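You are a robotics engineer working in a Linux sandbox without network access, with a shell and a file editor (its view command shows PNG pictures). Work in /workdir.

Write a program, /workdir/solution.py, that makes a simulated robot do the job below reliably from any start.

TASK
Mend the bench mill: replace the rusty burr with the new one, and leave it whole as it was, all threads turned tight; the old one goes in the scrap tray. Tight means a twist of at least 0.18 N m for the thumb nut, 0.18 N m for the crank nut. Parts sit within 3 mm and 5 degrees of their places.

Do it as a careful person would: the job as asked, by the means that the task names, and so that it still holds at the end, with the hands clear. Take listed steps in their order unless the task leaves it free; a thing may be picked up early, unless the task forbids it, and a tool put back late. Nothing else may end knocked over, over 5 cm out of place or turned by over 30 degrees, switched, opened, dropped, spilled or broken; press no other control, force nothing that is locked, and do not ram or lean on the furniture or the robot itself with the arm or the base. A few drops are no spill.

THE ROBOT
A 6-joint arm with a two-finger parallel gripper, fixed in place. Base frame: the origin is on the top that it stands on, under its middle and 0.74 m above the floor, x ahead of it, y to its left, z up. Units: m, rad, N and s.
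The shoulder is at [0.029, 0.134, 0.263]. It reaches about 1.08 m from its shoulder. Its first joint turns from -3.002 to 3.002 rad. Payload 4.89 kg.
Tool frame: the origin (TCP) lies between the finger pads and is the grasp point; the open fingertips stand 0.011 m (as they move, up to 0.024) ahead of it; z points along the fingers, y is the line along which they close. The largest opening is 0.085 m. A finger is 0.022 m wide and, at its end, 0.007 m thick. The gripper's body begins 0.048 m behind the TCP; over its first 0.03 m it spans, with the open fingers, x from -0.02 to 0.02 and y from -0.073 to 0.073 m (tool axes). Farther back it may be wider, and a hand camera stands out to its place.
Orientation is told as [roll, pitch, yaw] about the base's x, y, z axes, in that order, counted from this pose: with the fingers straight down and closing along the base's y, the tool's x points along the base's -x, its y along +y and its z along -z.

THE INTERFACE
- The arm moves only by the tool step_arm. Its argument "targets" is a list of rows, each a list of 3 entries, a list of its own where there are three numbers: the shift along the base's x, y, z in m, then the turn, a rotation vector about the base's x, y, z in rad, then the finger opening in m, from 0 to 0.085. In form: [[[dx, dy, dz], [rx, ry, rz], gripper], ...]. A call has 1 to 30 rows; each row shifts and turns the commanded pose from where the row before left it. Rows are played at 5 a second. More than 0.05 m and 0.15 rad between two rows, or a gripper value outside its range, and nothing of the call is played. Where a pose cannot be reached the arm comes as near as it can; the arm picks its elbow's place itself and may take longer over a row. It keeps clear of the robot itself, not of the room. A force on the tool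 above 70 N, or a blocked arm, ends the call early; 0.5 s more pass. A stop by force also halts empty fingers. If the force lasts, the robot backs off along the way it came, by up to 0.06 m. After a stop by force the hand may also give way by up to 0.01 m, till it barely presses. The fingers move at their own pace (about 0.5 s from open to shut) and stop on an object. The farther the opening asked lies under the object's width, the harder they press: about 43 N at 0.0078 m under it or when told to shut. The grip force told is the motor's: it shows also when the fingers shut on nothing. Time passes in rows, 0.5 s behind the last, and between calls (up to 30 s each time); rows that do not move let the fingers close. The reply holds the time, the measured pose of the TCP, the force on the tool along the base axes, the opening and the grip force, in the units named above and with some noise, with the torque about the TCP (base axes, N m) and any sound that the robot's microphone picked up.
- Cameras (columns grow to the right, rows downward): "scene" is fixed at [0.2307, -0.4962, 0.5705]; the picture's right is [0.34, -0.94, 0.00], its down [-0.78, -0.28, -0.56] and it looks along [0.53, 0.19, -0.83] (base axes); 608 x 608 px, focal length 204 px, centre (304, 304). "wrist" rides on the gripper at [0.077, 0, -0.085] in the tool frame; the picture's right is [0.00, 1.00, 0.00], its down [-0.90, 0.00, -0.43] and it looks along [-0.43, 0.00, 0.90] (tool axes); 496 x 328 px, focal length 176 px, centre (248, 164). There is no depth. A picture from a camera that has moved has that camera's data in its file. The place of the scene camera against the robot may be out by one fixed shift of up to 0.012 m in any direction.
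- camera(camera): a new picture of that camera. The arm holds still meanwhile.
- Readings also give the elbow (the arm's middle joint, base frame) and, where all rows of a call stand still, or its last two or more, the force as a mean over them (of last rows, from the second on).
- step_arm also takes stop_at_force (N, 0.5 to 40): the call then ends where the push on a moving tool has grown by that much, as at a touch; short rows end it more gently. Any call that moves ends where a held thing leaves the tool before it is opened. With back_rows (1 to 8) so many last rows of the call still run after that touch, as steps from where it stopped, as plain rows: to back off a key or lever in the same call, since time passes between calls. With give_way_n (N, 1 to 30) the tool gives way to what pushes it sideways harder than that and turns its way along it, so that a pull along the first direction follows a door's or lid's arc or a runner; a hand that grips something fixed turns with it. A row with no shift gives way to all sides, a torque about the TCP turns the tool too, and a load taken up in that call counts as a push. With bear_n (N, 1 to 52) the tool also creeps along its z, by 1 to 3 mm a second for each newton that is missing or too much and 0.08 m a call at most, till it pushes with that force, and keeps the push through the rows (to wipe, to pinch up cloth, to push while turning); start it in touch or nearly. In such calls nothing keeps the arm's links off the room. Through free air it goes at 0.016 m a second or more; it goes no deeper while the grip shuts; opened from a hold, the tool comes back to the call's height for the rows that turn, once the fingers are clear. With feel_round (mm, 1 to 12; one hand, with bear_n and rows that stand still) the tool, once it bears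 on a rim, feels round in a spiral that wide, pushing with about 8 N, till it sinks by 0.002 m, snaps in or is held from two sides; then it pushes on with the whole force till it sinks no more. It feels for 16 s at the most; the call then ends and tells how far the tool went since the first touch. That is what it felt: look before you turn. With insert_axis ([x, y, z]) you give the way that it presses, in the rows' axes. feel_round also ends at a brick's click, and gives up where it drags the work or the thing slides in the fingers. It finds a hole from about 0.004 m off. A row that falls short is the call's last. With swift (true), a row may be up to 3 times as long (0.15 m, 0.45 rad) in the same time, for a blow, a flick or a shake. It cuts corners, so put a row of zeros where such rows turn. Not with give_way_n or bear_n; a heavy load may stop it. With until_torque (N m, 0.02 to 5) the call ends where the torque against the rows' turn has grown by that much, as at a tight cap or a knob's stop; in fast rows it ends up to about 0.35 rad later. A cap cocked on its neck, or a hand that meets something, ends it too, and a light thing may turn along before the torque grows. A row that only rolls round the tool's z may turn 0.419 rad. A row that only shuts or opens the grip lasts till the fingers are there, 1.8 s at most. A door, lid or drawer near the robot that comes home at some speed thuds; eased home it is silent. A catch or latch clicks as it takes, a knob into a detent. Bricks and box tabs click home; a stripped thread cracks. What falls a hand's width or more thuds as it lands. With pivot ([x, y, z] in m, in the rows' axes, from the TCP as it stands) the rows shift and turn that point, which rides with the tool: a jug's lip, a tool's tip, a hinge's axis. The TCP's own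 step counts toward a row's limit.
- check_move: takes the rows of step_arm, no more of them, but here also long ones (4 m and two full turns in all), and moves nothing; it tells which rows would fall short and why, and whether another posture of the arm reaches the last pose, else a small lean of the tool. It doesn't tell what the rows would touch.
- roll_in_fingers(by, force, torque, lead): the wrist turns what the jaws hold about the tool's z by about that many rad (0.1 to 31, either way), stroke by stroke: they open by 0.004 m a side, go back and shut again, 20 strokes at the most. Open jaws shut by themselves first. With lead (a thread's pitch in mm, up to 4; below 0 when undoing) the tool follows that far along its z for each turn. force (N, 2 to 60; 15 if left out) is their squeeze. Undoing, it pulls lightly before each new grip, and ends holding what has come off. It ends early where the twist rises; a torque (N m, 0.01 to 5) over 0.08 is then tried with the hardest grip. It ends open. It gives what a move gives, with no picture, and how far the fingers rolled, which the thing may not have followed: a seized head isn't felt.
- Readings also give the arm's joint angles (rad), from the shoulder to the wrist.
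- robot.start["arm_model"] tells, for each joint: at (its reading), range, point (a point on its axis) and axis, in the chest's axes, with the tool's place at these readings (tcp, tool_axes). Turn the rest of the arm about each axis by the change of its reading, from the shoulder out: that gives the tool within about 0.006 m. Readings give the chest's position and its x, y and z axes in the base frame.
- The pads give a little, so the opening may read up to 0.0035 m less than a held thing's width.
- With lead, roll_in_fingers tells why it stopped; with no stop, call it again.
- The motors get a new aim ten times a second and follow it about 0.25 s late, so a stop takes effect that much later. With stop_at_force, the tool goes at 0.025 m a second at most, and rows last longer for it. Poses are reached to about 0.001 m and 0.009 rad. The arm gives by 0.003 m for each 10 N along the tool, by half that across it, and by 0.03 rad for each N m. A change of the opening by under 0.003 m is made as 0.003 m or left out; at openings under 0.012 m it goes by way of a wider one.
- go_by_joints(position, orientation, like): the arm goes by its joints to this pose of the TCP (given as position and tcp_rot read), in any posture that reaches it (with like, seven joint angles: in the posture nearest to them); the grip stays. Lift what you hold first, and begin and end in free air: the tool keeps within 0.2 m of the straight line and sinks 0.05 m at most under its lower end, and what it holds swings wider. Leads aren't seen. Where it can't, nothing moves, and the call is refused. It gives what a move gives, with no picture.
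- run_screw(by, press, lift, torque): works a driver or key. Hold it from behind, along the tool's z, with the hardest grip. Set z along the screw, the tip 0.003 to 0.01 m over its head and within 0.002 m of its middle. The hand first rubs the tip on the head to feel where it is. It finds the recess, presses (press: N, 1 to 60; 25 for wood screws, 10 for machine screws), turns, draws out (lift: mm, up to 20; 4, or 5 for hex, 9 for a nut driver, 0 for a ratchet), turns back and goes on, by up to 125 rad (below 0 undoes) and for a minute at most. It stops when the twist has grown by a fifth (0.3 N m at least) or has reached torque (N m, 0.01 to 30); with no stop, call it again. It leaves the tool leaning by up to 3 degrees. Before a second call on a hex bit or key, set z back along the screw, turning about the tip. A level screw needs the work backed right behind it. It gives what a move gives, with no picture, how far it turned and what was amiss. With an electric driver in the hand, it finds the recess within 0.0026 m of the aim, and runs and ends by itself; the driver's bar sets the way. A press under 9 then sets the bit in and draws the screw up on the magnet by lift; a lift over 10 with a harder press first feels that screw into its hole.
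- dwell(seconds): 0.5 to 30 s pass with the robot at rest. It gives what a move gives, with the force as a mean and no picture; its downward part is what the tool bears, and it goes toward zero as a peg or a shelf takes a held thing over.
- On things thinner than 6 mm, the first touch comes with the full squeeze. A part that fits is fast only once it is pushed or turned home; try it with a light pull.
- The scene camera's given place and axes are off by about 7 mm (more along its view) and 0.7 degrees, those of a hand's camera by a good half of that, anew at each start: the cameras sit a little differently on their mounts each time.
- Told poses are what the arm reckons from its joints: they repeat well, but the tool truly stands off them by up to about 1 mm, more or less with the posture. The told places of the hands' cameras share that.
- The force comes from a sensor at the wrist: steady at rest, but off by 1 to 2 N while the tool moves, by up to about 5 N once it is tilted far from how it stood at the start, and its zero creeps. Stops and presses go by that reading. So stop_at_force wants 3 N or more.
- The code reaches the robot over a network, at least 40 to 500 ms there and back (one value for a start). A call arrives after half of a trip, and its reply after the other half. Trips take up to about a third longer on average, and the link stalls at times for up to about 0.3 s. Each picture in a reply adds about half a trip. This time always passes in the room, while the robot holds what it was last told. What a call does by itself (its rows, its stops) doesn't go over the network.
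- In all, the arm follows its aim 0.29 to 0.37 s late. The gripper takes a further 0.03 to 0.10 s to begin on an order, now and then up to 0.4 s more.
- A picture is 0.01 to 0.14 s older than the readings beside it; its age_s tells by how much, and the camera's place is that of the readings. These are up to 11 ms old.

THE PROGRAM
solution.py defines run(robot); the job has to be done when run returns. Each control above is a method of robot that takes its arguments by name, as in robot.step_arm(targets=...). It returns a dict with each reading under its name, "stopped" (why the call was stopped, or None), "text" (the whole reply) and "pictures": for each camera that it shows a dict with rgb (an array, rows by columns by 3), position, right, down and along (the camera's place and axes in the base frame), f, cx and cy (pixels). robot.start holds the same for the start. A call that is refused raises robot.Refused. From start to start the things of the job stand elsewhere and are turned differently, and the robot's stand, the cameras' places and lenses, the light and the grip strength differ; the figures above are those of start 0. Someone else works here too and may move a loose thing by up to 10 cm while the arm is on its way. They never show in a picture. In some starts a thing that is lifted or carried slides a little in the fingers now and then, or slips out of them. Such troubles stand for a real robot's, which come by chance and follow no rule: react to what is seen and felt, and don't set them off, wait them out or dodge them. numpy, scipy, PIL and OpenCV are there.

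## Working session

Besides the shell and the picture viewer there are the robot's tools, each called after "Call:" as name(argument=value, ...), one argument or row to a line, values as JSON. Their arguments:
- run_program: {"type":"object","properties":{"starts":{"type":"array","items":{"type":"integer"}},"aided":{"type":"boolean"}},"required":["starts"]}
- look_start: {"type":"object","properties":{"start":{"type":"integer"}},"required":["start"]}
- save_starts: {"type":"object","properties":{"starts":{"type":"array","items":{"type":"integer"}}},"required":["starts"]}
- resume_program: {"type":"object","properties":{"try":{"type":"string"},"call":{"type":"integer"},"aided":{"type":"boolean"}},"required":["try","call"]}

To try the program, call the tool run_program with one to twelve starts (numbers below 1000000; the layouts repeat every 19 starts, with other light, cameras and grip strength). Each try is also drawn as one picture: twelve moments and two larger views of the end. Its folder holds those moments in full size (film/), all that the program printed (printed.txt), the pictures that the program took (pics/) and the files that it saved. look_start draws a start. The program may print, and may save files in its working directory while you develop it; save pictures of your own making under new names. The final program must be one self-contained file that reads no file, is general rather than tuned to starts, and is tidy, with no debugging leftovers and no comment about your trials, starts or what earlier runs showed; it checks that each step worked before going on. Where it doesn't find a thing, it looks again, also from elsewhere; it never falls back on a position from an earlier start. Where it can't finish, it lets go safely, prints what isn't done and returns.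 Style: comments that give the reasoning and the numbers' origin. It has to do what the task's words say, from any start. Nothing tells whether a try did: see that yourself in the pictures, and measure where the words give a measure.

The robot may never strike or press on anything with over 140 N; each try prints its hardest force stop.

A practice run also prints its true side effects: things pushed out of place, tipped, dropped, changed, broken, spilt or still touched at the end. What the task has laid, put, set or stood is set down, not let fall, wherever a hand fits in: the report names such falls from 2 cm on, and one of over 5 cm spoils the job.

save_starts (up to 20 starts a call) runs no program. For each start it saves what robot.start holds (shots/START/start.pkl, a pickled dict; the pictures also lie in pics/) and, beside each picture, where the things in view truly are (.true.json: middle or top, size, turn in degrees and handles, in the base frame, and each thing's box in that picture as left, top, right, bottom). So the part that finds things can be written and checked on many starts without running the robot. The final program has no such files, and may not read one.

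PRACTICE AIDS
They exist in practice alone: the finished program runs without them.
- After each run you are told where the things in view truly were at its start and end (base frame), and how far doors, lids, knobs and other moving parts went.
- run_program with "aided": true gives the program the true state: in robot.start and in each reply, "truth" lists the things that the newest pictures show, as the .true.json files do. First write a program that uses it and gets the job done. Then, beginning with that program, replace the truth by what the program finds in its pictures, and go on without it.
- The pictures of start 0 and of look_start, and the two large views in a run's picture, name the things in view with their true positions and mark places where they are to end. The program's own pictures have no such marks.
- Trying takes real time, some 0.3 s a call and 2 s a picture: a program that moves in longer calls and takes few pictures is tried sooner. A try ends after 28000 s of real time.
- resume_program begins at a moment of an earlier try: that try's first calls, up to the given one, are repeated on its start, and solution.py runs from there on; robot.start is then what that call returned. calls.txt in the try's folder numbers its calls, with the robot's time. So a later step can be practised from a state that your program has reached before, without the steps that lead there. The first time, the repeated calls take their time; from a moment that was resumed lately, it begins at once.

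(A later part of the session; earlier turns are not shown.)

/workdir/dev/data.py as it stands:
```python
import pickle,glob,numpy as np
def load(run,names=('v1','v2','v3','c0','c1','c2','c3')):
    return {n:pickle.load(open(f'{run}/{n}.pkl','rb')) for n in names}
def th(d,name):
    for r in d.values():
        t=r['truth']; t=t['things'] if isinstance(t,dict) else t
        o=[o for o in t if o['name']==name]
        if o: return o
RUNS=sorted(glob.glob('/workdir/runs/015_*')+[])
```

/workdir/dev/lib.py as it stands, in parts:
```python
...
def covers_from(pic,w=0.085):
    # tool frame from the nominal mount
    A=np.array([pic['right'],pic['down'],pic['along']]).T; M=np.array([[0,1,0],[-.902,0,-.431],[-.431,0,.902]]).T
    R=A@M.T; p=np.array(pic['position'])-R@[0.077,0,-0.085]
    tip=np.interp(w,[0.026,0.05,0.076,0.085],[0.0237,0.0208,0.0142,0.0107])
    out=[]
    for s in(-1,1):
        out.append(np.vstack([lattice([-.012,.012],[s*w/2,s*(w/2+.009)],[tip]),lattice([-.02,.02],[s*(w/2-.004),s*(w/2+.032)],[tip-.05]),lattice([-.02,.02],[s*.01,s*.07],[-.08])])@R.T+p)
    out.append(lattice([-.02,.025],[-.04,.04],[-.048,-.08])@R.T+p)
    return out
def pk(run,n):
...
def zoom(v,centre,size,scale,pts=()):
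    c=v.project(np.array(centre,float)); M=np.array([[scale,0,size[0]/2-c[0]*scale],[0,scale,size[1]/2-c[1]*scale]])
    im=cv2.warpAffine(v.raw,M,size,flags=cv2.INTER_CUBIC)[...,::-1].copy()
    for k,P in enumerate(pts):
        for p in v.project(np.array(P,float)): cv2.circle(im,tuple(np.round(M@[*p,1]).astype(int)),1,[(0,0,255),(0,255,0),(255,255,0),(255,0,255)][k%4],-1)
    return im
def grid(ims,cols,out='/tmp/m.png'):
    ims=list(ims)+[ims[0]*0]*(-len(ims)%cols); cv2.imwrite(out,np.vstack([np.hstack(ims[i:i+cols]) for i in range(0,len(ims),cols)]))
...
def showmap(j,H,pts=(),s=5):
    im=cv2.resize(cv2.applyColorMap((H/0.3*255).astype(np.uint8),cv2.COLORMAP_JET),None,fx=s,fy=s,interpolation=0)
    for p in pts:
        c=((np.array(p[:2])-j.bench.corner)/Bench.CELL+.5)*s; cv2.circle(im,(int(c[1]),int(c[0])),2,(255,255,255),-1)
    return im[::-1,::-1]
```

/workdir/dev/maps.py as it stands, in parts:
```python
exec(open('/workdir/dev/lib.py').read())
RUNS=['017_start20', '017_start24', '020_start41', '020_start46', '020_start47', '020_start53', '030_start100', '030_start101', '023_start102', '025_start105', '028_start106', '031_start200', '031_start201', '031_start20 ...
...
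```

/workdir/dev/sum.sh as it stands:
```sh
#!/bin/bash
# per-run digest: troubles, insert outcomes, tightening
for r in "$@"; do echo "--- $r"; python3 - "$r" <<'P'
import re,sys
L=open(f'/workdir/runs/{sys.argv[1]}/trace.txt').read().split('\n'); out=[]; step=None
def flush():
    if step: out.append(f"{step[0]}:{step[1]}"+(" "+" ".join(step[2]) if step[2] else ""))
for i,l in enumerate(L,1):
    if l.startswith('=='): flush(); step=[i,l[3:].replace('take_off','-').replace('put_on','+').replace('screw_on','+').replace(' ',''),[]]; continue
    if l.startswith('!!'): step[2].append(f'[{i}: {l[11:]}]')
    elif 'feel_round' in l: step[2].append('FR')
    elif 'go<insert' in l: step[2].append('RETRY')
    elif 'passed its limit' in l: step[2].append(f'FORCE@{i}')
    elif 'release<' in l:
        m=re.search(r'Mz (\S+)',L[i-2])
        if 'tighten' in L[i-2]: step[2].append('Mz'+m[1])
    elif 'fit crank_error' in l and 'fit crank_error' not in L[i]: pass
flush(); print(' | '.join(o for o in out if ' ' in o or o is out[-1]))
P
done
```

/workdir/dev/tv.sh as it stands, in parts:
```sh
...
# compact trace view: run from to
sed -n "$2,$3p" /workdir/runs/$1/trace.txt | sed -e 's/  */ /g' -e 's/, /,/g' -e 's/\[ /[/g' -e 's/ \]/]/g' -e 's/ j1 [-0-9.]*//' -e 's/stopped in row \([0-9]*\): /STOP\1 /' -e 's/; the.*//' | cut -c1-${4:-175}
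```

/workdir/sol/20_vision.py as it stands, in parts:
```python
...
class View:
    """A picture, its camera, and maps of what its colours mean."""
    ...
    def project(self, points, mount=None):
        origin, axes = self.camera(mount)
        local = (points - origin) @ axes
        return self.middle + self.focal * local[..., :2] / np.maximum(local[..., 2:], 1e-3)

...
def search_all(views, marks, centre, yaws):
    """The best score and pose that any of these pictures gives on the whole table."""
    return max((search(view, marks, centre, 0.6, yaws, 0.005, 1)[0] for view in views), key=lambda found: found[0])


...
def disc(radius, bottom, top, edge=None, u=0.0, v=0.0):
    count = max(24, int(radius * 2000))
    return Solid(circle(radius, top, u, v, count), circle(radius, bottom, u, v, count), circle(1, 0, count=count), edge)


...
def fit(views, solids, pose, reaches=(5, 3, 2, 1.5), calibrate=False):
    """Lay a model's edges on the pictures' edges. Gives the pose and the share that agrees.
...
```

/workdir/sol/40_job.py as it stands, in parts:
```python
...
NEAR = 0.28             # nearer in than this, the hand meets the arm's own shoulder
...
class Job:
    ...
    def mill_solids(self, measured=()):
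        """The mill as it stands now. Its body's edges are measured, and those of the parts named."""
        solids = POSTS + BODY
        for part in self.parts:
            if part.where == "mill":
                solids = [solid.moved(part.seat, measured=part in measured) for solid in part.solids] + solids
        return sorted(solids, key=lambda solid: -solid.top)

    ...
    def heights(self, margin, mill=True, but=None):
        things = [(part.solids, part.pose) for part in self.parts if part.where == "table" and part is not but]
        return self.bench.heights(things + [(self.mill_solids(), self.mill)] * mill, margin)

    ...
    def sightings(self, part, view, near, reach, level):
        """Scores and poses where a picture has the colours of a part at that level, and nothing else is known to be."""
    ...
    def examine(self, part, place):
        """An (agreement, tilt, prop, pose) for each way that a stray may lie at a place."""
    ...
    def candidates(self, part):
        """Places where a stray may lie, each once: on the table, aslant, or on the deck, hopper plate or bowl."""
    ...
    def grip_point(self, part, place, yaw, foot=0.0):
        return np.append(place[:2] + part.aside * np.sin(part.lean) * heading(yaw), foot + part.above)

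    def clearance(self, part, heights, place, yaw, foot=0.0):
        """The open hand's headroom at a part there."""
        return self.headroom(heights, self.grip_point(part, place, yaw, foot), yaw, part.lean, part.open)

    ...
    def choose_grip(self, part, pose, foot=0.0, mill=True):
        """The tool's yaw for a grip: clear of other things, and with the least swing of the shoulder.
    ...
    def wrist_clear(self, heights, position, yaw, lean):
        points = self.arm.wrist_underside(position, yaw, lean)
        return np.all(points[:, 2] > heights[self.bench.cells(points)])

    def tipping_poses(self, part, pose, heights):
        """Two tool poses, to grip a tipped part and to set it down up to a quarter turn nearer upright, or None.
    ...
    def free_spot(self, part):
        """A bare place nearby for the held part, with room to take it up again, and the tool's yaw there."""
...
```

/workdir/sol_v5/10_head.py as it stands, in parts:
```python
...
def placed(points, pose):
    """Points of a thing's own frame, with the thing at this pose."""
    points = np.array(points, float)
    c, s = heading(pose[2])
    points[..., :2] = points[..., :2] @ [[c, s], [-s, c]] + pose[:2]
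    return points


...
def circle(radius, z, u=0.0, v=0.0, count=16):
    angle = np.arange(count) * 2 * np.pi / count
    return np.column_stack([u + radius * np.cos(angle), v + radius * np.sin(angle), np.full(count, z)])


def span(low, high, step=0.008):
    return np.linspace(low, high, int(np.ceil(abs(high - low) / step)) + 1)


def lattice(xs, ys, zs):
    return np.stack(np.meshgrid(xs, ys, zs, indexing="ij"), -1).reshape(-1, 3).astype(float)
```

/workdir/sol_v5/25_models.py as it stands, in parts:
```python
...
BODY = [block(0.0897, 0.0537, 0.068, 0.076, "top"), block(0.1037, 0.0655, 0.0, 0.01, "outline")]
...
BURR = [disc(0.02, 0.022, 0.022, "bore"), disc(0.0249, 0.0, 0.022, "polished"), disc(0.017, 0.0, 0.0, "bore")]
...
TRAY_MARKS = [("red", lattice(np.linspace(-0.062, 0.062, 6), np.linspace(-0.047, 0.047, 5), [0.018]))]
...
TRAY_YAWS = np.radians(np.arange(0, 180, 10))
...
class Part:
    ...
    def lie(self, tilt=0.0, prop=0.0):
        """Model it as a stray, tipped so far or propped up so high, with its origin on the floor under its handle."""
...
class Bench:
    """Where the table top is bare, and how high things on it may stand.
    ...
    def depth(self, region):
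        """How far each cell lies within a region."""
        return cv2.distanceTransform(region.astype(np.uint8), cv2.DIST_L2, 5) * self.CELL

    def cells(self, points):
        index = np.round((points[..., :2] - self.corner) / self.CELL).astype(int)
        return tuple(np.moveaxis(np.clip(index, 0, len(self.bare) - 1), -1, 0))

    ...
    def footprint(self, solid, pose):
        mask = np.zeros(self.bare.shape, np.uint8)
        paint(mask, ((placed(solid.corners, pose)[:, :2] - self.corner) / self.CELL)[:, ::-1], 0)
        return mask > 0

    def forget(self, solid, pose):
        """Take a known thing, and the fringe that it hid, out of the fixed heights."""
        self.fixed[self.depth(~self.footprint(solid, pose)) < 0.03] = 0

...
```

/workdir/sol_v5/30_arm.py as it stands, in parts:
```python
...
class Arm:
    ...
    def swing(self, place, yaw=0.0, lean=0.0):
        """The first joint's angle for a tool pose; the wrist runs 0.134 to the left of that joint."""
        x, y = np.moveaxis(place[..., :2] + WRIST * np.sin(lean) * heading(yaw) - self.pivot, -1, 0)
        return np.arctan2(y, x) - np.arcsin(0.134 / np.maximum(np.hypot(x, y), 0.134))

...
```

```bash
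cd /workdir && cat > dev/re303.py <<'E'
exec(open('/workdir/dev/lib.py').read())
import json
from PIL import Image
MOUNT=np.zeros(6)
def pv(n,run='040_start303'):
    P=f'/workdir/runs/{run}/pics/{n:03d}_wrist'
    pic=json.load(open(P+'.json')); pic['rgb']=np.array(Image.open(P+'.png').convert('RGB'))
    v=View(pic,np.array(pic['position']),np.array([pic['right'],pic['down'],pic['along']]).T,MOUNT,covers_from(pic)); v.raw=pic['rgb']; return v
class A(_Arm):
    def __init__(s,r): s.pivot=np.array([0.06,0.0]); s.aim=np.array([.5,-.3,.3]); s.yaw=s.lean=0; s.now={'position':[.6,.26,.35]}
    def reaches(s,*a): return True
Arm=A
j=Job(None)
far=[pv(n) for n in (2,5)]; close=[pv(n) for n in (9,12,14,16,19)]
j.mill,q=fit(close,j.mill_solids([j.hopper]),np.array([.532,-.411,np.radians(16)]),np.geomspace(20,1.2,13),True)
b=j.bench=Bench(far,close,j.mill[:2]); b.forget(BODY[1],j.mill)
b.bare &= ~b.footprint(disc(NEAR, 0.0, 0.0), (*j.arm.pivot, 0.0))
j.tray=search_all(far+close,TRAY_MARKS,j.mill,TRAY_YAWS)[1]
j.crowded=b.fixed[b.cells(lattice([0.24,0.29],span(-0.2,0.1),[0])[:,:2]+j.arm.pivot)].max()>0.1
j.new_burr.where='table'; j.new_burr.pose=np.array([.261,-.354,0]); b.forget(BURR[1],j.new_burr.pose)
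j.crank_nut.where='table'; j.crank_nut.pose=np.array([.412,-.292,0])
c=j.crank; c.where='lost'; c.pose=np.array([.5,-.3,np.radians(16)])
E
cat > /tmp/t.py <<'E'
exec(open('/workdir/dev/re303.py').read())
print(j.mill,q,j.crowded,j.tray)
np.set_printoptions(precision=3,suppress=True)
for ns in ((91,93,96),(106,108,111),(545,547,549),(554,556,558)):
    if ns[0]>500:
        for p in j.thumb_nuts+[j.hopper]: p.where='table'
        j.thumb_nuts[0].pose=np.array([.732,-.492,0]); j.thumb_nuts[1].pose=np.array([.477,-.27,0]); j.hopper.pose=np.array([.431,-.191,.25])
    vs=[pv(n) for n in ns]; j.circle_over=lambda p,z: vs
    A_=np.array([v.origin for v in vs]).mean(0)
    print(ns,A_)
    for r in sorted(j.examine(c,np.array([*A_[:2],0])),key=lambda r:-r[0])[:4]: print('  ',r)
cv2.imwrite('/tmp/m.png',showmap(j,j.heights(0.0),[(.5,-.26)],s=2))
E
python3 /tmp/t.py
```

```text
[ 0.53 -0.41  0.28] 0.9034593724859211 False [ 0.75 -0.38  0.  ]
(91, 93, 96) [ 0.516 -0.347  0.288]
   (0.6483516483516484, np.float64(-1.5009831567151235), 0.0, array([ 0.531, -0.353, -2.856]))
(106, 108, 111) [ 0.523 -0.348  0.288]
   (0.7049180327868853, np.float64(-1.5009831567151235), 0.0, array([ 0.529, -0.35 , -2.87 ]))
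   (0.4508670520231214, np.float64(1.5009831567151235), 0.0, array([ 0.541, -0.343, -1.072]))
   (0.4292237442922374, np.float64(0.0), 0.0, array([ 0.519, -0.358, -2.772]))
(545, 547, 549) [ 0.528 -0.334  0.289]
   (0.6208791208791209, np.float64(-1.5009831567151235), 0.0, array([ 0.529, -0.352,  3.369]))
   (0.39545454545454545, np.float64(0.0), 0.0, array([ 0.528, -0.354, -2.436]))
(554, 556, 558) [ 0.503 -0.256  0.247]
   (0.7569060773480663, np.float64(1.5009831567151235), 0.0, array([ 0.506, -0.251,  0.233]))
   (np.float64(0.59), 0.0, np.float64(0.0), array([ 0.497, -0.258,  0.017]))
   (np.float64(0.5831999999999999), 0.0, np.float64(0.008), array([ 0.498, -0.258,  0.017]))
   (np.float64(0.5803999999999999), 0.0, np.float64(0.016), array([ 0.498, -0.258,  0.105]))
```

```bash
cd /workdir && cat > /tmp/t.py <<'E'
exec(open('/workdir/dev/re303.py').read())
np.set_printoptions(precision=3,suppress=True)
v=pv(87)
for tilt in c.tilts:
    c.lie(tilt); print(np.degrees(tilt),j.sightings(c,v,c.pose,.16,0.0))
vs=[pv(n) for n in (91,93,96)]; j.circle_over=lambda p,z: vs
for r in sorted(j.examine(c,np.array([.5,-.255,0])),key=lambda r:-r[0])[:3]: print('  ',r)
for p in j.thumb_nuts+[j.hopper]: p.where='table'
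j.thumb_nuts[0].pose=np.array([.732,-.492,0]); j.thumb_nuts[1].pose=np.array([.477,-.27,0]); j.hopper.pose=np.array([.431,-.191,.25])
c.pose=np.array([0.506,-0.251,0.233]); c.lie(c.tilts[1])
print('handle h',c.handle_height,'above',c.above,'open',c.open)
print('tipping here',j.tipping_poses(c,c.pose,j.heights(.01)))
yaw=j.choose_grip(c,c.pose,0.0); print(yaw,c.lean)
c.where='hand'; c.turn=yaw-c.pose[2]; j.arm.aim=np.array([.5,-.25,.05]); j.arm.yaw=yaw
Z=np.zeros_like(j.bench.fixed)
for y in np.radians(np.arange(-180,180,30)):
    pl=np.array([.3,-.5]); pose=np.append(pl,y-c.turn)
    print(round(y,2), round(j.clearance(c,Z,pl,y),4), j.wrist_clear(Z,j.grip_point(c,pl,y),y,c.lean), j.tipping_poses(c,pose,Z) is not None)
try: print(j.free_spot(c))
except Trouble as e: print(e)
E
python3 /tmp/t.py
```

```text
0.0 [(np.float32(0.7973369), array([ 0.5  , -0.256, -0.157]))]
86.0 [(np.float32(1.0), array([ 0.5  , -0.258,  0.279]))]
-86.0 [(np.float32(0.7269356), array([ 0.478, -0.368,  1.763])), (np.float32(0.6717807), array([ 0.502, -0.264, -0.419])), (np.float32(0.6514729), array([ 0.456, -0.376,  1.676]))]
   (0.7900552486187845, np.float64(1.5009831567151235), 0.0, array([ 0.503, -0.256,  0.266]))
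   (np.float64(0.588), 0.0, np.float64(0.0), array([ 0.496, -0.268,  0.105]))
   (np.float64(0.5851999999999999), 0.0, np.float64(0.008), array([ 0.497, -0.27 ,  0.105]))
handle h 0.01301711570927977 above 0.0287 open 0.052
tipping here None
0.2696751292048467 0.0
-3.14 0.0084 True True
-2.62 0.0084 True True
-2.09 0.0084 True True
-1.57 0.0084 True True
-1.05 0.0084 True True
-0.52 0.0084 True True
0.0 0.0084 True True
0.52 0.0084 True True
1.05 0.0084 True True
1.57 0.0084 True True
2.09 0.0084 True True
2.62 0.0084 True True
there is no room to put the crank down
```

```bash
cd /workdir && cat >> /tmp/t.py <<'E'
H=j.heights(0.02); room=b.depth(b.bare&(H==0))
places=b.places[room[b.cells(b.places)]>0.03]; print(len(places), room.max())
corners=np.vstack([s.corners for s in c.solids]); n=np.zeros(5,int)
for pl in places:
    for y in j.arm.swing(pl)+np.radians(np.arange(-120,121,30)):
        pose=np.append(pl,y-c.turn)
        t=[room[b.cells(placed(corners,pose))].min()>0.04, j.clearance(c,H,pl,y)>-0.008, j.wrist_clear(H,j.grip_point(c,pl,y),y,c.lean), j.tipping_poses(c,pose,H) is not None]
        n+=t+[all(t)]
print(n)
a=showmap(j,H,places,s=1); r=showmap(j,np.minimum(room*3,.3),s=1); r2=showmap(j,b.bare*.3,s=1)
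cv2.imwrite('/tmp/m.png',np.hstack([showmap(j,H,s=1),r,r2]))
for p in j.thumb_nuts+[j.hopper]: p.where='mill'
c.where='lost'; c.pose=np.array([.52,-.37,.28]); j.lookouts=lambda p:[(pv(87),.16)]
print(list(j.candidates(c)))
for tilt in c.tilts:
    c.lie(tilt)
    for level in (0.04,.076,.104,.14): print(round(tilt,1),level,j.sightings(c,v,j.mill,.2,level)[:3])
E
python3 /tmp/t.py | tail -16
```

```text
there is no room to put the crank down
354 0.1089845
[ 310 2192 1224  105    0]
[array([ 0.516, -0.346,  3.334]), array([ 0.522, -0.324,  3.334]), array([ 0.534, -0.286,  3.334])]
0.0 0.04 [(np.float32(1.0), array([ 0.516, -0.346,  3.334])), (np.float32(0.91793174), array([ 0.538, -0.344, -2.425])), (np.float32(0.7924648), array([ 0.508, -0.242, -0.156]))]
0.0 0.076 [(np.float32(1.0), array([ 0.522, -0.324,  3.334])), (np.float32(0.84717613), array([ 0.544, -0.322, -2.425])), (np.float32(0.7446532), array([ 0.518, -0.232, -0.156]))]
0.0 0.104 [(np.float32(0.9994754), array([ 0.528, -0.306,  3.334])), (np.float32(0.76053286), array([ 0.55 , -0.304, -2.251])), (np.float32(0.7407015), array([ 0.526, -0.224, -0.156]))]
0.0 0.14 [(np.float32(1.0), array([ 0.534, -0.286,  3.334])), (np.float32(0.79022855), array([ 0.542, -0.318,  3.334])), (np.float32(0.6924336), array([ 0.534, -0.21 , -0.156]))]
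1.5 0.04 [(np.float32(1.0), array([ 0.506, -0.356, -2.862])), (np.float32(1.0), array([ 0.51 , -0.246,  0.28 ])), (np.float32(0.8357132), array([ 0.484, -0.362,  2.898]))]
1.5 0.076 [(np.float32(1.0), array([ 0.512, -0.336, -2.862])), (np.float32(0.99888504), array([ 0.516, -0.238,  0.367])), (np.float32(0.82778674), array([ 0.534, -0.334, -2.425]))]
1.5 0.104 [(np.float32(1.0), array([ 0.516, -0.318, -2.862])), (np.float32(0.99043316), array([ 0.522, -0.23 ,  0.455])), (np.float32(0.7257216), array([ 0.538, -0.316, -2.338]))]
1.5 0.14 [(np.float32(0.9957515), array([ 0.522, -0.298,  3.334])), (np.float32(0.9316967), array([ 0.53 , -0.218,  0.455])), (np.float32(0.6666453), array([ 0.5  , -0.31 ,  2.811]))]
-1.5 0.04 [(np.float32(1.0), array([ 0.538, -0.346, -2.862])), (np.float32(0.8104968), array([ 0.516, -0.358,  2.898])), (np.float32(0.81416935), array([ 0.56 , -0.342, -2.425]))]
-1.5 0.076 [(np.float32(1.0), array([ 0.542, -0.326,  3.334])), (np.float32(0.8318509), array([ 0.564, -0.324, -2.513])), (np.float32(0.70398945), array([ 0.52 , -0.324,  2.898]))]
-1.5 0.104 [(np.float32(1.0), array([ 0.548, -0.31 ,  3.334])), (np.float32(0.78653413), array([ 0.57 , -0.308, -2.425])), (np.float32(0.7064422), array([ 0.526, -0.308,  2.985]))]
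-1.5 0.14 [(np.float32(1.0), array([ 0.554, -0.288,  3.334])), (np.float32(0.7470585), array([ 0.576, -0.288, -2.425])), (np.float32(0.65782934), array([ 0.544, -0.222, -0.505]))]
```

View /tmp/m.png

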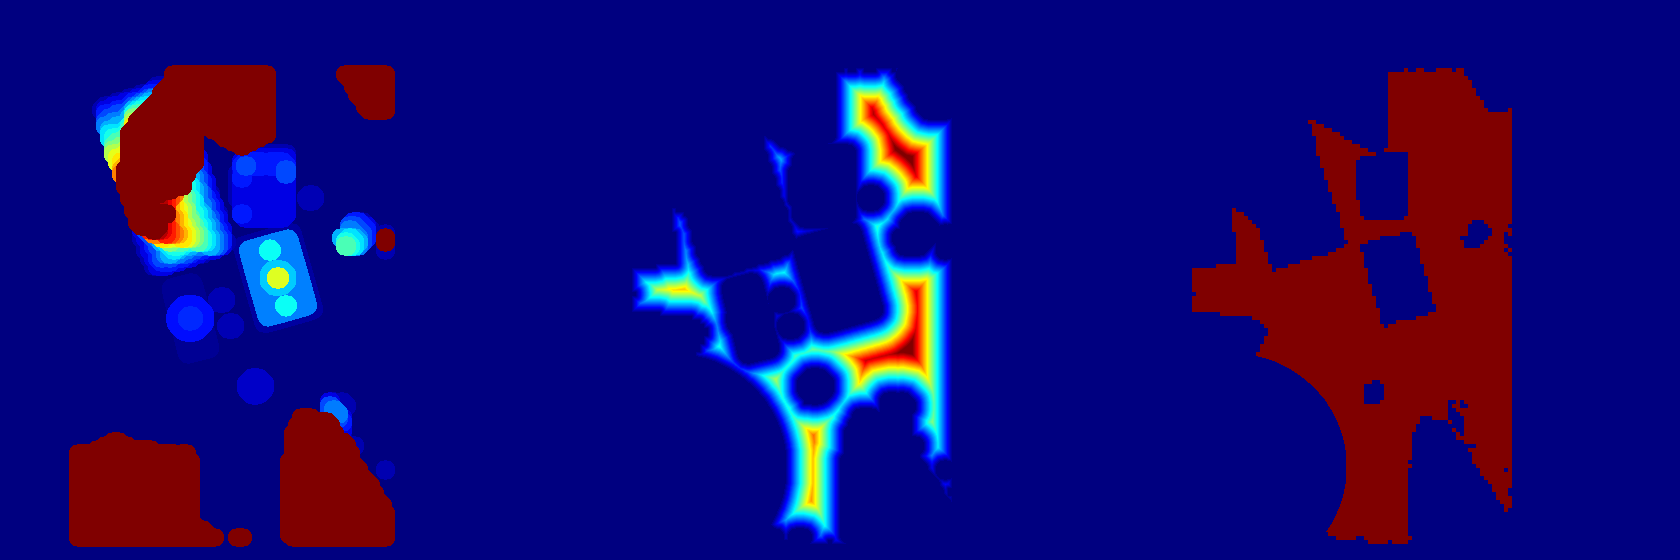

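```bash
cd /workdir && cat > /tmp/t2.py <<'E'
exec(open('/workdir/dev/re303.py').read())
ims=[]
for v in far+close:
    a=v.raw[...,::-1].copy(); t=v.maps['table']>0.9
    cs,_=cv2.findContours(t.astype(np.uint8),cv2.RETR_LIST,cv2.CHAIN_APPROX_NONE); cv2.drawContours(a,cs,-1,(255,0,255),1)
    for p in v.project(np.array([[.1,-.58,0],[.0,-.6,0],[.18,-.52,0]])): cv2.circle(a,tuple(np.clip(p,-50,900).astype(int).tolist()),4,(0,0,255),-1)
    ims.append(a)
grid(ims,3)
E
python3 /tmp/t2.py
```

```text
(no output)
```

View /tmp/m.png

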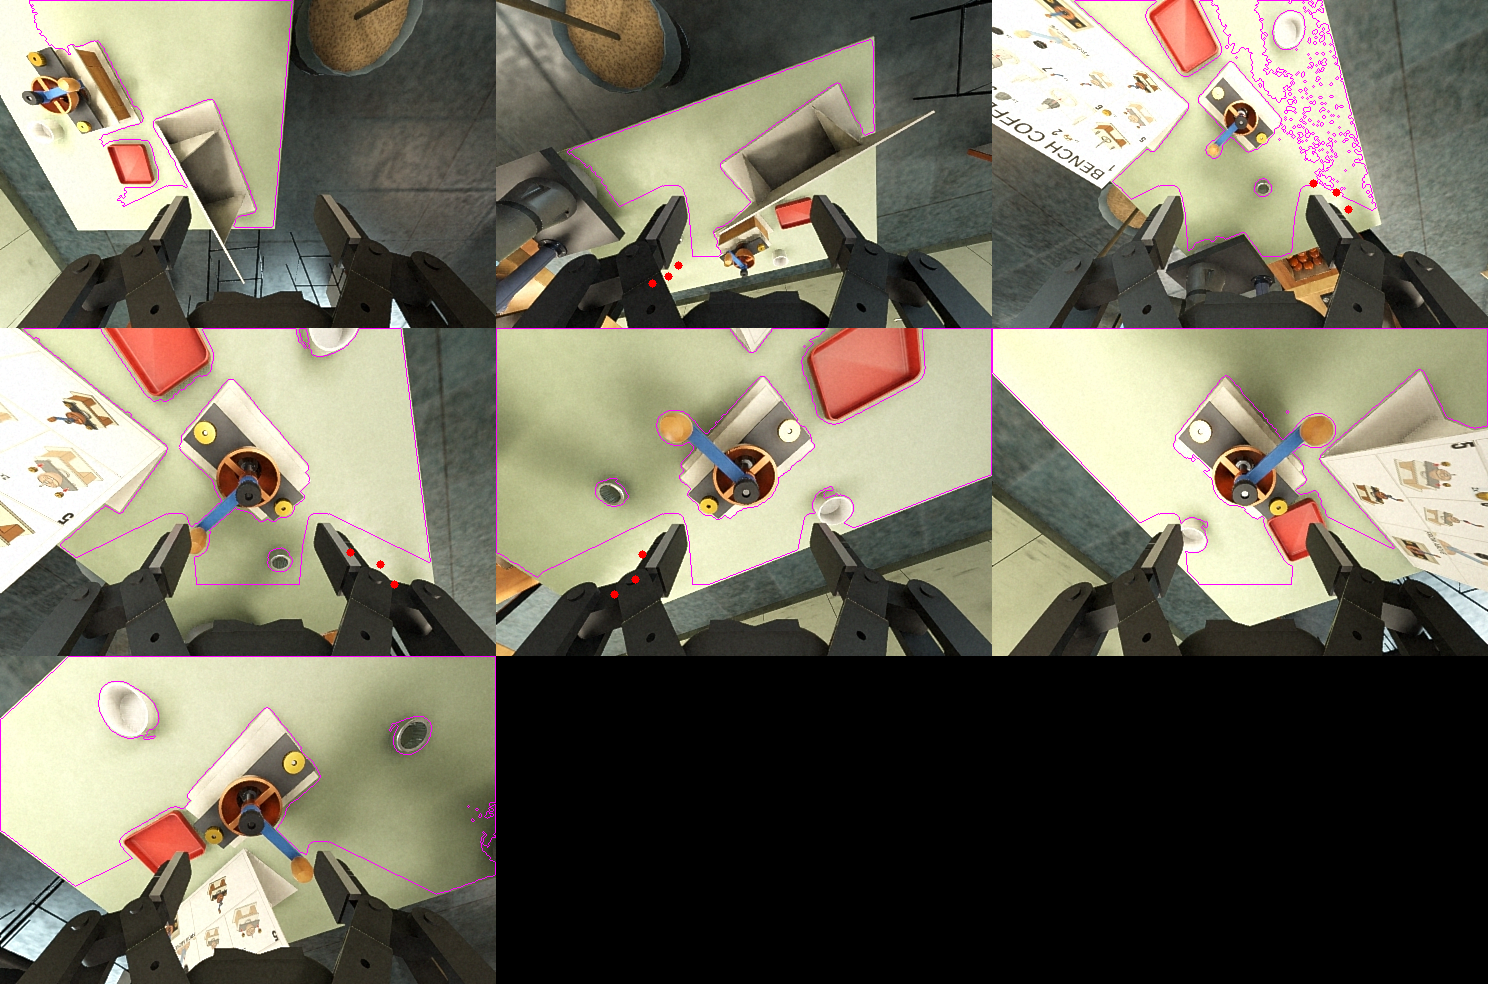

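```bash
cd /workdir && dev/sum.sh 041_start303 041_start301; n=$(grep -n "hopper slipped" runs/041_start303/trace.txt | head -1 | cut -d: -f1); sed -n "$((n-6)),\$p" runs/041_start303/trace.txt | grep -v "^   fit\|^   search" | head -60 | sed -e 's/  */ /g' -e 's/, /,/g' -e 's/\[ /[/g' -e 's/ \]/]/g' -e 's/ j1 [-0-9.]*//' | cut -c1-200
```

```text
--- 041_start303
331:+hopper [349: the hopper slipped out of the fingers] [1323: the fingers met something on the way down to the hopper] | 2423:+thumbnut Mz0.34 | 2508:+thumbnut Mz0.32 | 2649:+cranknut [2931: the crank nut has slid off the hand's axis] Mz0.25 | 3011:withdraw
--- 041_start301
94:-thumbnut [161: the thumb nut slipped out of the fingers] [1164: the thumb nut lies nowhere loose, so it has dropped onto its post] | 1384:+thumbnut Mz0.28 | 1477:+thumbnut FR Mz0.31 | 1626:+cranknut Mz0.38 | 1704:withdraw
#269 700.6 go<travel [351.7 -211.1 99.2] [0.0,-0.002,1.08] F [0.2,0.5,0.0] Mz -0.03 w 0.0851 
#270 704.8 feel_to<feel_to [351.8 -211.4 49.1] [0.0,-0.002,1.08] F [0.1,0.2,-0.1] Mz 0.01 w 0.0851 stop_at_force 
#271 706.0 grasp<take [351.8 -211.3 49.2] [0.0,-0.002,1.08] F [0.8,0.3,0.2] Mz 0.02 w 0.0759 
#272 708.7 go<travel [479.1 -351.8 244.] [0.004,0.0,0.513] F [-0.1,0.6,0.2] Mz -0.03 w 0.0664 stopped in row 11: the held thing left the tool; the commanded pose is now the measured on 
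!! TROUBLE the hopper slipped out of the fingers
#273 709.8 recover<persist [478.9 -351.8 244.1] [0.002,-0.002,0.513] F [-0.5,0.5,0.2] Mz -0.01 w 0.0803 
#274 712.8 feel_to<feel_to [478.9 -351.7 274.3] [0.0,-0.001,0.513] F [0.3,0.3,-0.3] Mz -0.03 w 0.0803 stop_at_force 
#275 713.7 go<go_height [478.8 -351.6 274.] [0.002,-0.001,0.513] F [0.0,0.7,-0.6] Mz -0.03 w 0.0803 
#276 719.6 go<travel [537. -283. 300.1] [-0.004,0.0,-2.265] F [-0.2,-0.1,-0.2] Mz -0.03 w 0.0851 
#277 PIC look_at<lookouts ('copper hopper',[0.443,-0.248,0.037],31.0,83) ('mill crank',[0.492,-0.249,0.019],98.0,0) ('crank nut',[0.366,-0.259,0.008],62.0,0)
#279 723.5 go<travel [430.9 -246.2 231.] [-0.002,0.002,-2.984] F [-0.1,0.4,0.2] Mz 0.01 w 0.0851 
#280 PIC circle_over<examine
#281 728.7 go<travel [430.9 -246.2 230.8] [0.0,0.0,-0.892] F [0.0,0.3,0.2] Mz 0.0 w 0.0851 
#282 PIC circle_over<examine
#283 733.9 go<travel [430.9 -246.2 231.] [0.002,-0.002,1.203] F [0.2,0.2,-0.2] Mz -0.02 w 0.0851 
#284 PIC circle_over<examine
#286 742.1 go<travel [453. -242.2 231.4] [0.002,0.002,-2.536] F [0.2,0.2,-0.4] Mz -0.01 w 0.0851 
#287 744.1 go<travel [456.1 -241.1 231.4] [0.002,0.002,-2.932] F [0.2,-0.1,-0.2] Mz -0.02 w 0.0851 
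#288 PIC circle_over<examine
#289 749.3 go<travel [455.6 -240.6 231.1] [0.003,0.0,-0.843] F [0.5,0.2,-0.2] Mz -0.01 w 0.0851 
#290 PIC circle_over<examine
#291 754.4 go<travel [455.8 -240.7 230.6] [-0.002,0.0,1.253] F [0.0,0.7,0.1] Mz -0.03 w 0.0851 
#292 PIC circle_over<examine
#293 762.5 go<travel [534.6 -352.3 300.3] [-0.004,0.002,-2.366] F [0.1,0.7,-0.2] Mz -0.01 w 0.0851 
#294 765.6 go<travel [560.8 -389.3 299.7] [0.0,0.002,2.712] F [0.2,0.5,0.1] Mz -0.01 w 0.0851 
#295 PIC look_at<lookouts
#297 769.2 go<travel [477.9 -251. 231.] [0.0,0.0,-2.913] F [0.3,0.2,0.0] Mz 0.0 w 0.0851 
#298 PIC circle_over<examine
#299 774.4 go<travel [478. -250.9 230.8] [0.003,-0.002,-0.824] F [-0.3,0.0,0.2] Mz 0.0 w 0.0851 
#300 PIC circle_over<examine
#301 779.6 go<travel [477.4 -251.5 231.2] [-0.002,0.0,1.274] F [0.3,-0.1,-0.3] Mz 0.0 w 0.0851 
#302 PIC circle_over<examine
#304 788.2 go<travel [495.8 -267.8 231.] [-0.005,0.002,-2.505] F [-0.3,0.5,-0.1] Mz -0.01 w 0.0851 
#305 790.1 go<travel [497.7 -269.2 231.] [-0.002,-0.004,-2.91] F [0.0,0.1,-0.4] Mz -0.01 w 0.0851 
#306 PIC circle_over<examine
#307 795.4 go<travel [497.8 -269. 230.7] [0.002,0.002,-0.812] F [0.3,0.3,0.0] Mz 0.0 w 0.0851 
#308 PIC circle_over<examine
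#309 800.6 go<travel [497.9 -268.9 231.] [0.002,0.002,1.277] F [0.1,0.5,-0.4] Mz 0.01 w 0.0851 
#310 PIC circle_over<examine
#312 808.5 go<travel [420. -247.3 230.5] [0.002,0.0,-2.487] F [0.7,0.4,0.1] Mz -0.01 w 0.0851 
#313 810.7 go<travel [409.5 -244.1 231.2] [0.002,0.002,-3.022] F [0.4,0.6,-0.2] Mz -0.02 w 0.0851 
#314 PIC circle_over<examine
#315 815.9 go<travel [409.1 -243.7 230.8] [0.005,0.0,-0.932] F [0.0,0.3,-0.2] Mz 0.0 w 0.0851 
#316 PIC circle_over<examine
#317 821.1 go<travel [409.4 -244. 230.5] [0.0,-0.003,1.164] F [0.2,0.3,-0.2] Mz -0.01 w 0.0851 
#318 PIC circle_over<examine
#319 829.1 go<travel [565.6 -248.1 449.7] [0.002,-0.002,-2.271] F [0.1,0.5,-0.2] Mz -0.02 w 0.0851 
#320 830.2 go<travel [565.5 -248.1 449.8] [0.002,-0.002,-2.269] F [0.4,0.4,-0.7] Mz -0.01 w 0.0851 
#321 PIC look_at<lookouts
#322 834.7 go<travel [601.4 -407.3 450.2] [0.002,-0.002,2.717] F [0.1,1.2,-0.2] Mz 0.0 w 0.0851 
#323 PIC look_at<lookouts
#325 839.0 go<travel [463. -222.4 231.1] [-0.004,0.002,-2.899] F [0.4,0.6,0.0] Mz 0.0 w 0.0851 
#326 PIC circle_over<examine
#327 844.4 go<travel [463. -222.4 230.8] [0.0,0.0,-0.797] F [0.0,0.5,-0.4] Mz 0.02 w 0.0851 
#328 PIC circle_over<examine
#329 849.5 go<travel [463.1 -222.5 231.2] [0.0,0.0,1.297] F [0.4,0.0,-0.1] Mz -0.02 w 0.0851 
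#330 PIC circle_over<examine
#332 857.8 go<travel [451.4 -260. 230.8] [0.0,0.0,-2.447] F [0.2,0.5,-0.2] Mz -0.01 w 0.0851 
#333 859.9 go<travel [449.3 -265.2 230.9] [-0.002,0.0,-2.977] F [0.4,0.3,-0.4] Mz 0.01 w 0.0851 
#334 PIC circle_over<examine
```

```bash
cd /workdir && sed -n '349,2423p' runs/041_start303/trace.txt | grep -v "^   fit\|^   search\|go<travel\|PIC circle_over<examine$" | sed -e 's/  */ /g' -e 's/, /,/g' -e 's/\[ /[/g' -e 's/ \]/]/g' -e 's/ j1 [-0-9.]*//' | cut -c1-170 | sed -n '6,60p'; echo; sed -n '2649,3011p' runs/041_start303/trace.txt | grep -B3 -A3 "slid off" | cut -c1-170;  grep "tighten" runs/041_start303/trace.txt | tail -12 | sed -e 's/  */ /g' | cut -c1-130
```

```text
#295 PIC look_at<lookouts
#321 PIC look_at<lookouts
#323 PIC look_at<lookouts
#340 PIC look_at<lookouts
#350 903.0 feel_to<feel_to [450.3 -235.5 70.1] [-0.004,0.002,-1.014] F [0.0,-0.1,-0.2] Mz 0.0 w 0.0851 stop_at_force stopped in row 9: the force on the tool changed by as
!! TROUBLE the fingers met something on the way down to the hopper
#351 903.9 recover<persist [450.2 -235.5 70.1] [-0.002,0.002,-1.014] F [-0.2,0.3,-0.2] Mz 0.0 w 0.0851 
#352 906.7 feel_to<feel_to [450.7 -235.5 100.3] [-0.002,0.0,-1.014] F [0.1,0.5,-0.3] Mz -0.01 w 0.0851 stop_at_force 
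#353 908.2 go<go_height [450.2 -234.7 250.1] [0.007,0.0,-1.014] F [0.0,0.5,-0.7] Mz -0.02 w 0.0851 
#355 PIC look_at<lookouts
#381 PIC look_at<lookouts
#383 PIC look_at<lookouts
#385 PIC look_at<lookouts
#387 PIC look_at<lookouts
#413 1062.2 feel_to<feel_to [435.7 -236.4 41.1] [0.004,-0.003,0.531] F [0.0,0.3,-0.7] Mz 0.01 w 0.0851 stop_at_force 
#414 1063.6 grasp<take [436.1 -236.2 42.4] [0.012,0.0,0.53] F [-1.8,0.8,2.3] Mz 0.02 w 0.0499 
#415 1065.8 feel_to<feel_to [436.1 -235.5 61.] [0.007,-0.002,0.531] F [0.3,0.5,-5.1] Mz -0.01 w 0.0499 stop_at_force 
#442 1079.4 feel_to<feel_to [432.3 -151.5 42.2] [0.003,-0.002,-2.295] F [0.0,0.8,-3.2] Mz -0.01 w 0.0499 stop_at_force stopped in row 17: the force on the tool changed by
#443 1080.6 set_down<park [432.3 -151.5 42.2] [0.003,-0.002,-2.295] F [0.3,0.7,-0.3] Mz 0.0 w 0.0851 
#444 1081.7 go<go_height [432.2 -151.3 90.7] [0.005,-0.002,-2.295] F [0.3,0.3,-0.7] Mz -0.03 w 0.0851 
#446 PIC look_at<lookouts ('copper hopper',[0.425,-0.146,0.035],-132.0,75) ('mill crank',[0.492,-0.248,0.019],98.0,0)
#457 1110.0 feel_to<feel_to [435.5 -155.8 42.4] [-0.002,0.712,-0.726] F [-0.9,-0.8,0.0] Mz -0.05 w 0.0851 stop_at_force 
#458 1111.8 grasp<tip_over [436.1 -156. 42.5] [-0.002,0.714,-0.724] F [-1.4,-3.2,3.0] Mz -0.05 w 0.0759 
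#459 1114.7 go<tip_over [430.9 -151.6 82.6] [0.002,-0.581,-0.722] F [1.0,1.3,-4.0] Mz -0.15 w 0.0759 
#460 1118.7 feel_to<feel_to [431.4 -152.2 41.3] [0.002,-0.581,-0.725] F [0.7,1.6,-3.6] Mz -0.16 w 0.0759 stop_at_force stopped in row 16: the force on the tool changed by
#461 1119.8 tip_over<retrieve [431.4 -152.2 41.4] [0.001,-0.583,-0.723] F [0.5,1.7,1.1] Mz -0.17 w 0.0851 
#462 1120.7 go<go_height [431.1 -151.1 81.7] [0.004,-0.583,-0.724] F [0.0,1.7,0.2] Mz -0.14 w 0.0851 
#464 PIC look_at<lookouts ('copper hopper',[0.433,-0.154,0.025],-131.0,0)
#473 PIC hover<put_on
#476 PIC pick<put_on
#478 1156.6 feel_to<feel_to [433.5 -153.4 48.8] [-0.004,-0.002,0.848] F [0.1,0.3,-0.3] Mz -0.01 w 0.0851 stop_at_force 
#479 1157.8 grasp<take [433.3 -153.3 48.9] [-0.003,-0.002,0.855] F [-0.5,0.7,0.3] Mz -0.04 w 0.0759 
#482 PIC see_between_fingers<put_on ('copper hopper',[0.533,-0.409,0.22],16.0,0)
#484 1175.7 feel_to<feel_to [531.5 -410.8 156.3] [-0.002,0.005,-2.862] F [-0.1,0.0,-4.4] Mz -0.01 w 0.0759 stop_at_force 
#485 1177.6 feel_to<feel_to [531.7 -410.9 147.1] [-0.002,0.005,-2.862] F [-0.1,0.4,-3.0] Mz -0.01 w 0.0759 stop_at_force stopped in row 5: the force on the tool changed b
#486 1178.7 release<put_on [531.7 -410.9 147.1] [-0.002,0.005,-2.862] F [-0.2,0.3,-0.7] Mz -0.01 w 0.0851 
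#487 1180.1 go<go_height [531.4 -410.4 250.4] [0.0,0.002,-2.862] F [0.4,0.5,-0.8] Mz -0.04 w 0.0851 
== screw_on thumb nut

   fit see_between_fingers<screw_on [ 527.7 -410.9    0. ] -> [ 531.63 -408.45   -0.01] 0.97 
   fit see_between_fingers<screw_on [ 529.2 -413.5    0. ] -> [ 531.64 -408.44   -0.01] 0.94 
   fit see_between_fingers<screw_on [ 532.2 -413.5    0. ] -> [ 531.66 -408.45   -0.01] 0.94 
!! TROUBLE the crank nut has slid off the hand's axis
#690 1635.3 feel_to<feel_to [ 530.4 -410.9  251.5] [0.002, 0.01, 1.061] F [0.2, -0.1, -0.5] Mz -0.04 w 0.024 j1 -0.93 stop_at_force   
#691 1636.2 go<go_height [ 530.4 -410.9  251.5] [0.002, 0.01, 1.061] F [0.3, -0.1, -0.3] Mz -0.04 w 0.024 j1 -0.93    
#693 1642.3 go<travel [ 411.7 -291.4   71.9] [-0.002, 0.005, -0.986] F [0.1, -0.1, -0.1] Mz 0.01 w 0.0235 j1 -0.99    
#646 1539.5 tighten<screw_down [ 600.8 -391.4 130.4] [0.002, -0.005, 0.229] F [0.0, 0.7, -0.4] Mz 0.32 w 0.0244 j1 -0.831 
#728 1758.0 tighten<screw_down [ 531.6 -410.8 194.3] [0.0, 0.005, 2.737] F [-0.1, -0.2, -0.4] Mz 0.15 w 0.024 j1 -0.934 
#729 1758.9 tighten<screw_down [ 531.6 -410.8 194.3] [0.002, 0.004, 2.683] F [-0.2, -0.5, -0.4] Mz 0.22 w 0.024 j1 -0.934 
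#730 1759.8 tighten<screw_down [ 531.6 -410.8 194.3] [0.002, 0.003, 2.636] F [0.1, 0.0, -0.2] Mz 0.29 w 0.024 j1 -0.934 
#731 1760.8 tighten<screw_down [ 531.6 -410.8 194.3] [0.002, 0.003, 2.632] F [-1.3, -0.9, 0.1] Mz 0.08 w 0.024 j1 -0.934 
#732 1764.7 tighten<screw_down [ 531.3 -410.6 192. ] [0.005, 0.001, 1.07] F [0.1, 0.2, -0.4] Mz -0.02 w 0.0332 j1 -0.93 
#733 1766.4 grasp<tighten [ 531.3 -410.7 192.2] [0.004, 0.001, 1.068] F [-0.6, 1.4, 0.5] Mz 0.0 w 0.024 j1 -0.932 
#734 1767.4 tighten<screw_down [ 531.3 -410.6 192.2] [0.004, 0.002, 1.026] F [-0.4, -0.5, -0.5] Mz 0.27 w 0.024 j1 -0.932 
#735 1768.3 tighten<screw_down [ 531.3 -410.6 192.1] [0.003, 0.002, 0.981] F [0.0, 0.7, 0.5] Mz 0.33 w 0.024 j1 -0.932 
#736 1769.3 tighten<screw_down [ 531.3 -410.6 192.1] [0.004, 0.002, 0.978] F [-0.8, 1.1, 1.5] Mz 0.14 w 0.024 j1 -0.932 
#737 1770.2 tighten<screw_down [ 531.3 -410.6 192.1] [0.002, 0.0, 0.932] F [-0.2, -0.4, -0.6] Mz 0.45 w 0.024 j1 -0.932 
#738 1771.2 tighten<screw_down [ 531.3 -410.6 192.1] [0.002, 0.0, 0.925] F [-0.4, 1.2, 0.8] Mz 0.25 w 0.024 j1 -0.932 
```

```bash
cd /workdir && python3 - <<'E'
exec(open('/workdir/dev/lib.py').read())
ims=[zoom(pk('041_start303',n),(.45,-.25,.03),(496,328),2.5) for n in (277,280,282,284,288,290)]
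grid(ims,3)
E
```

```text
(no output)
```

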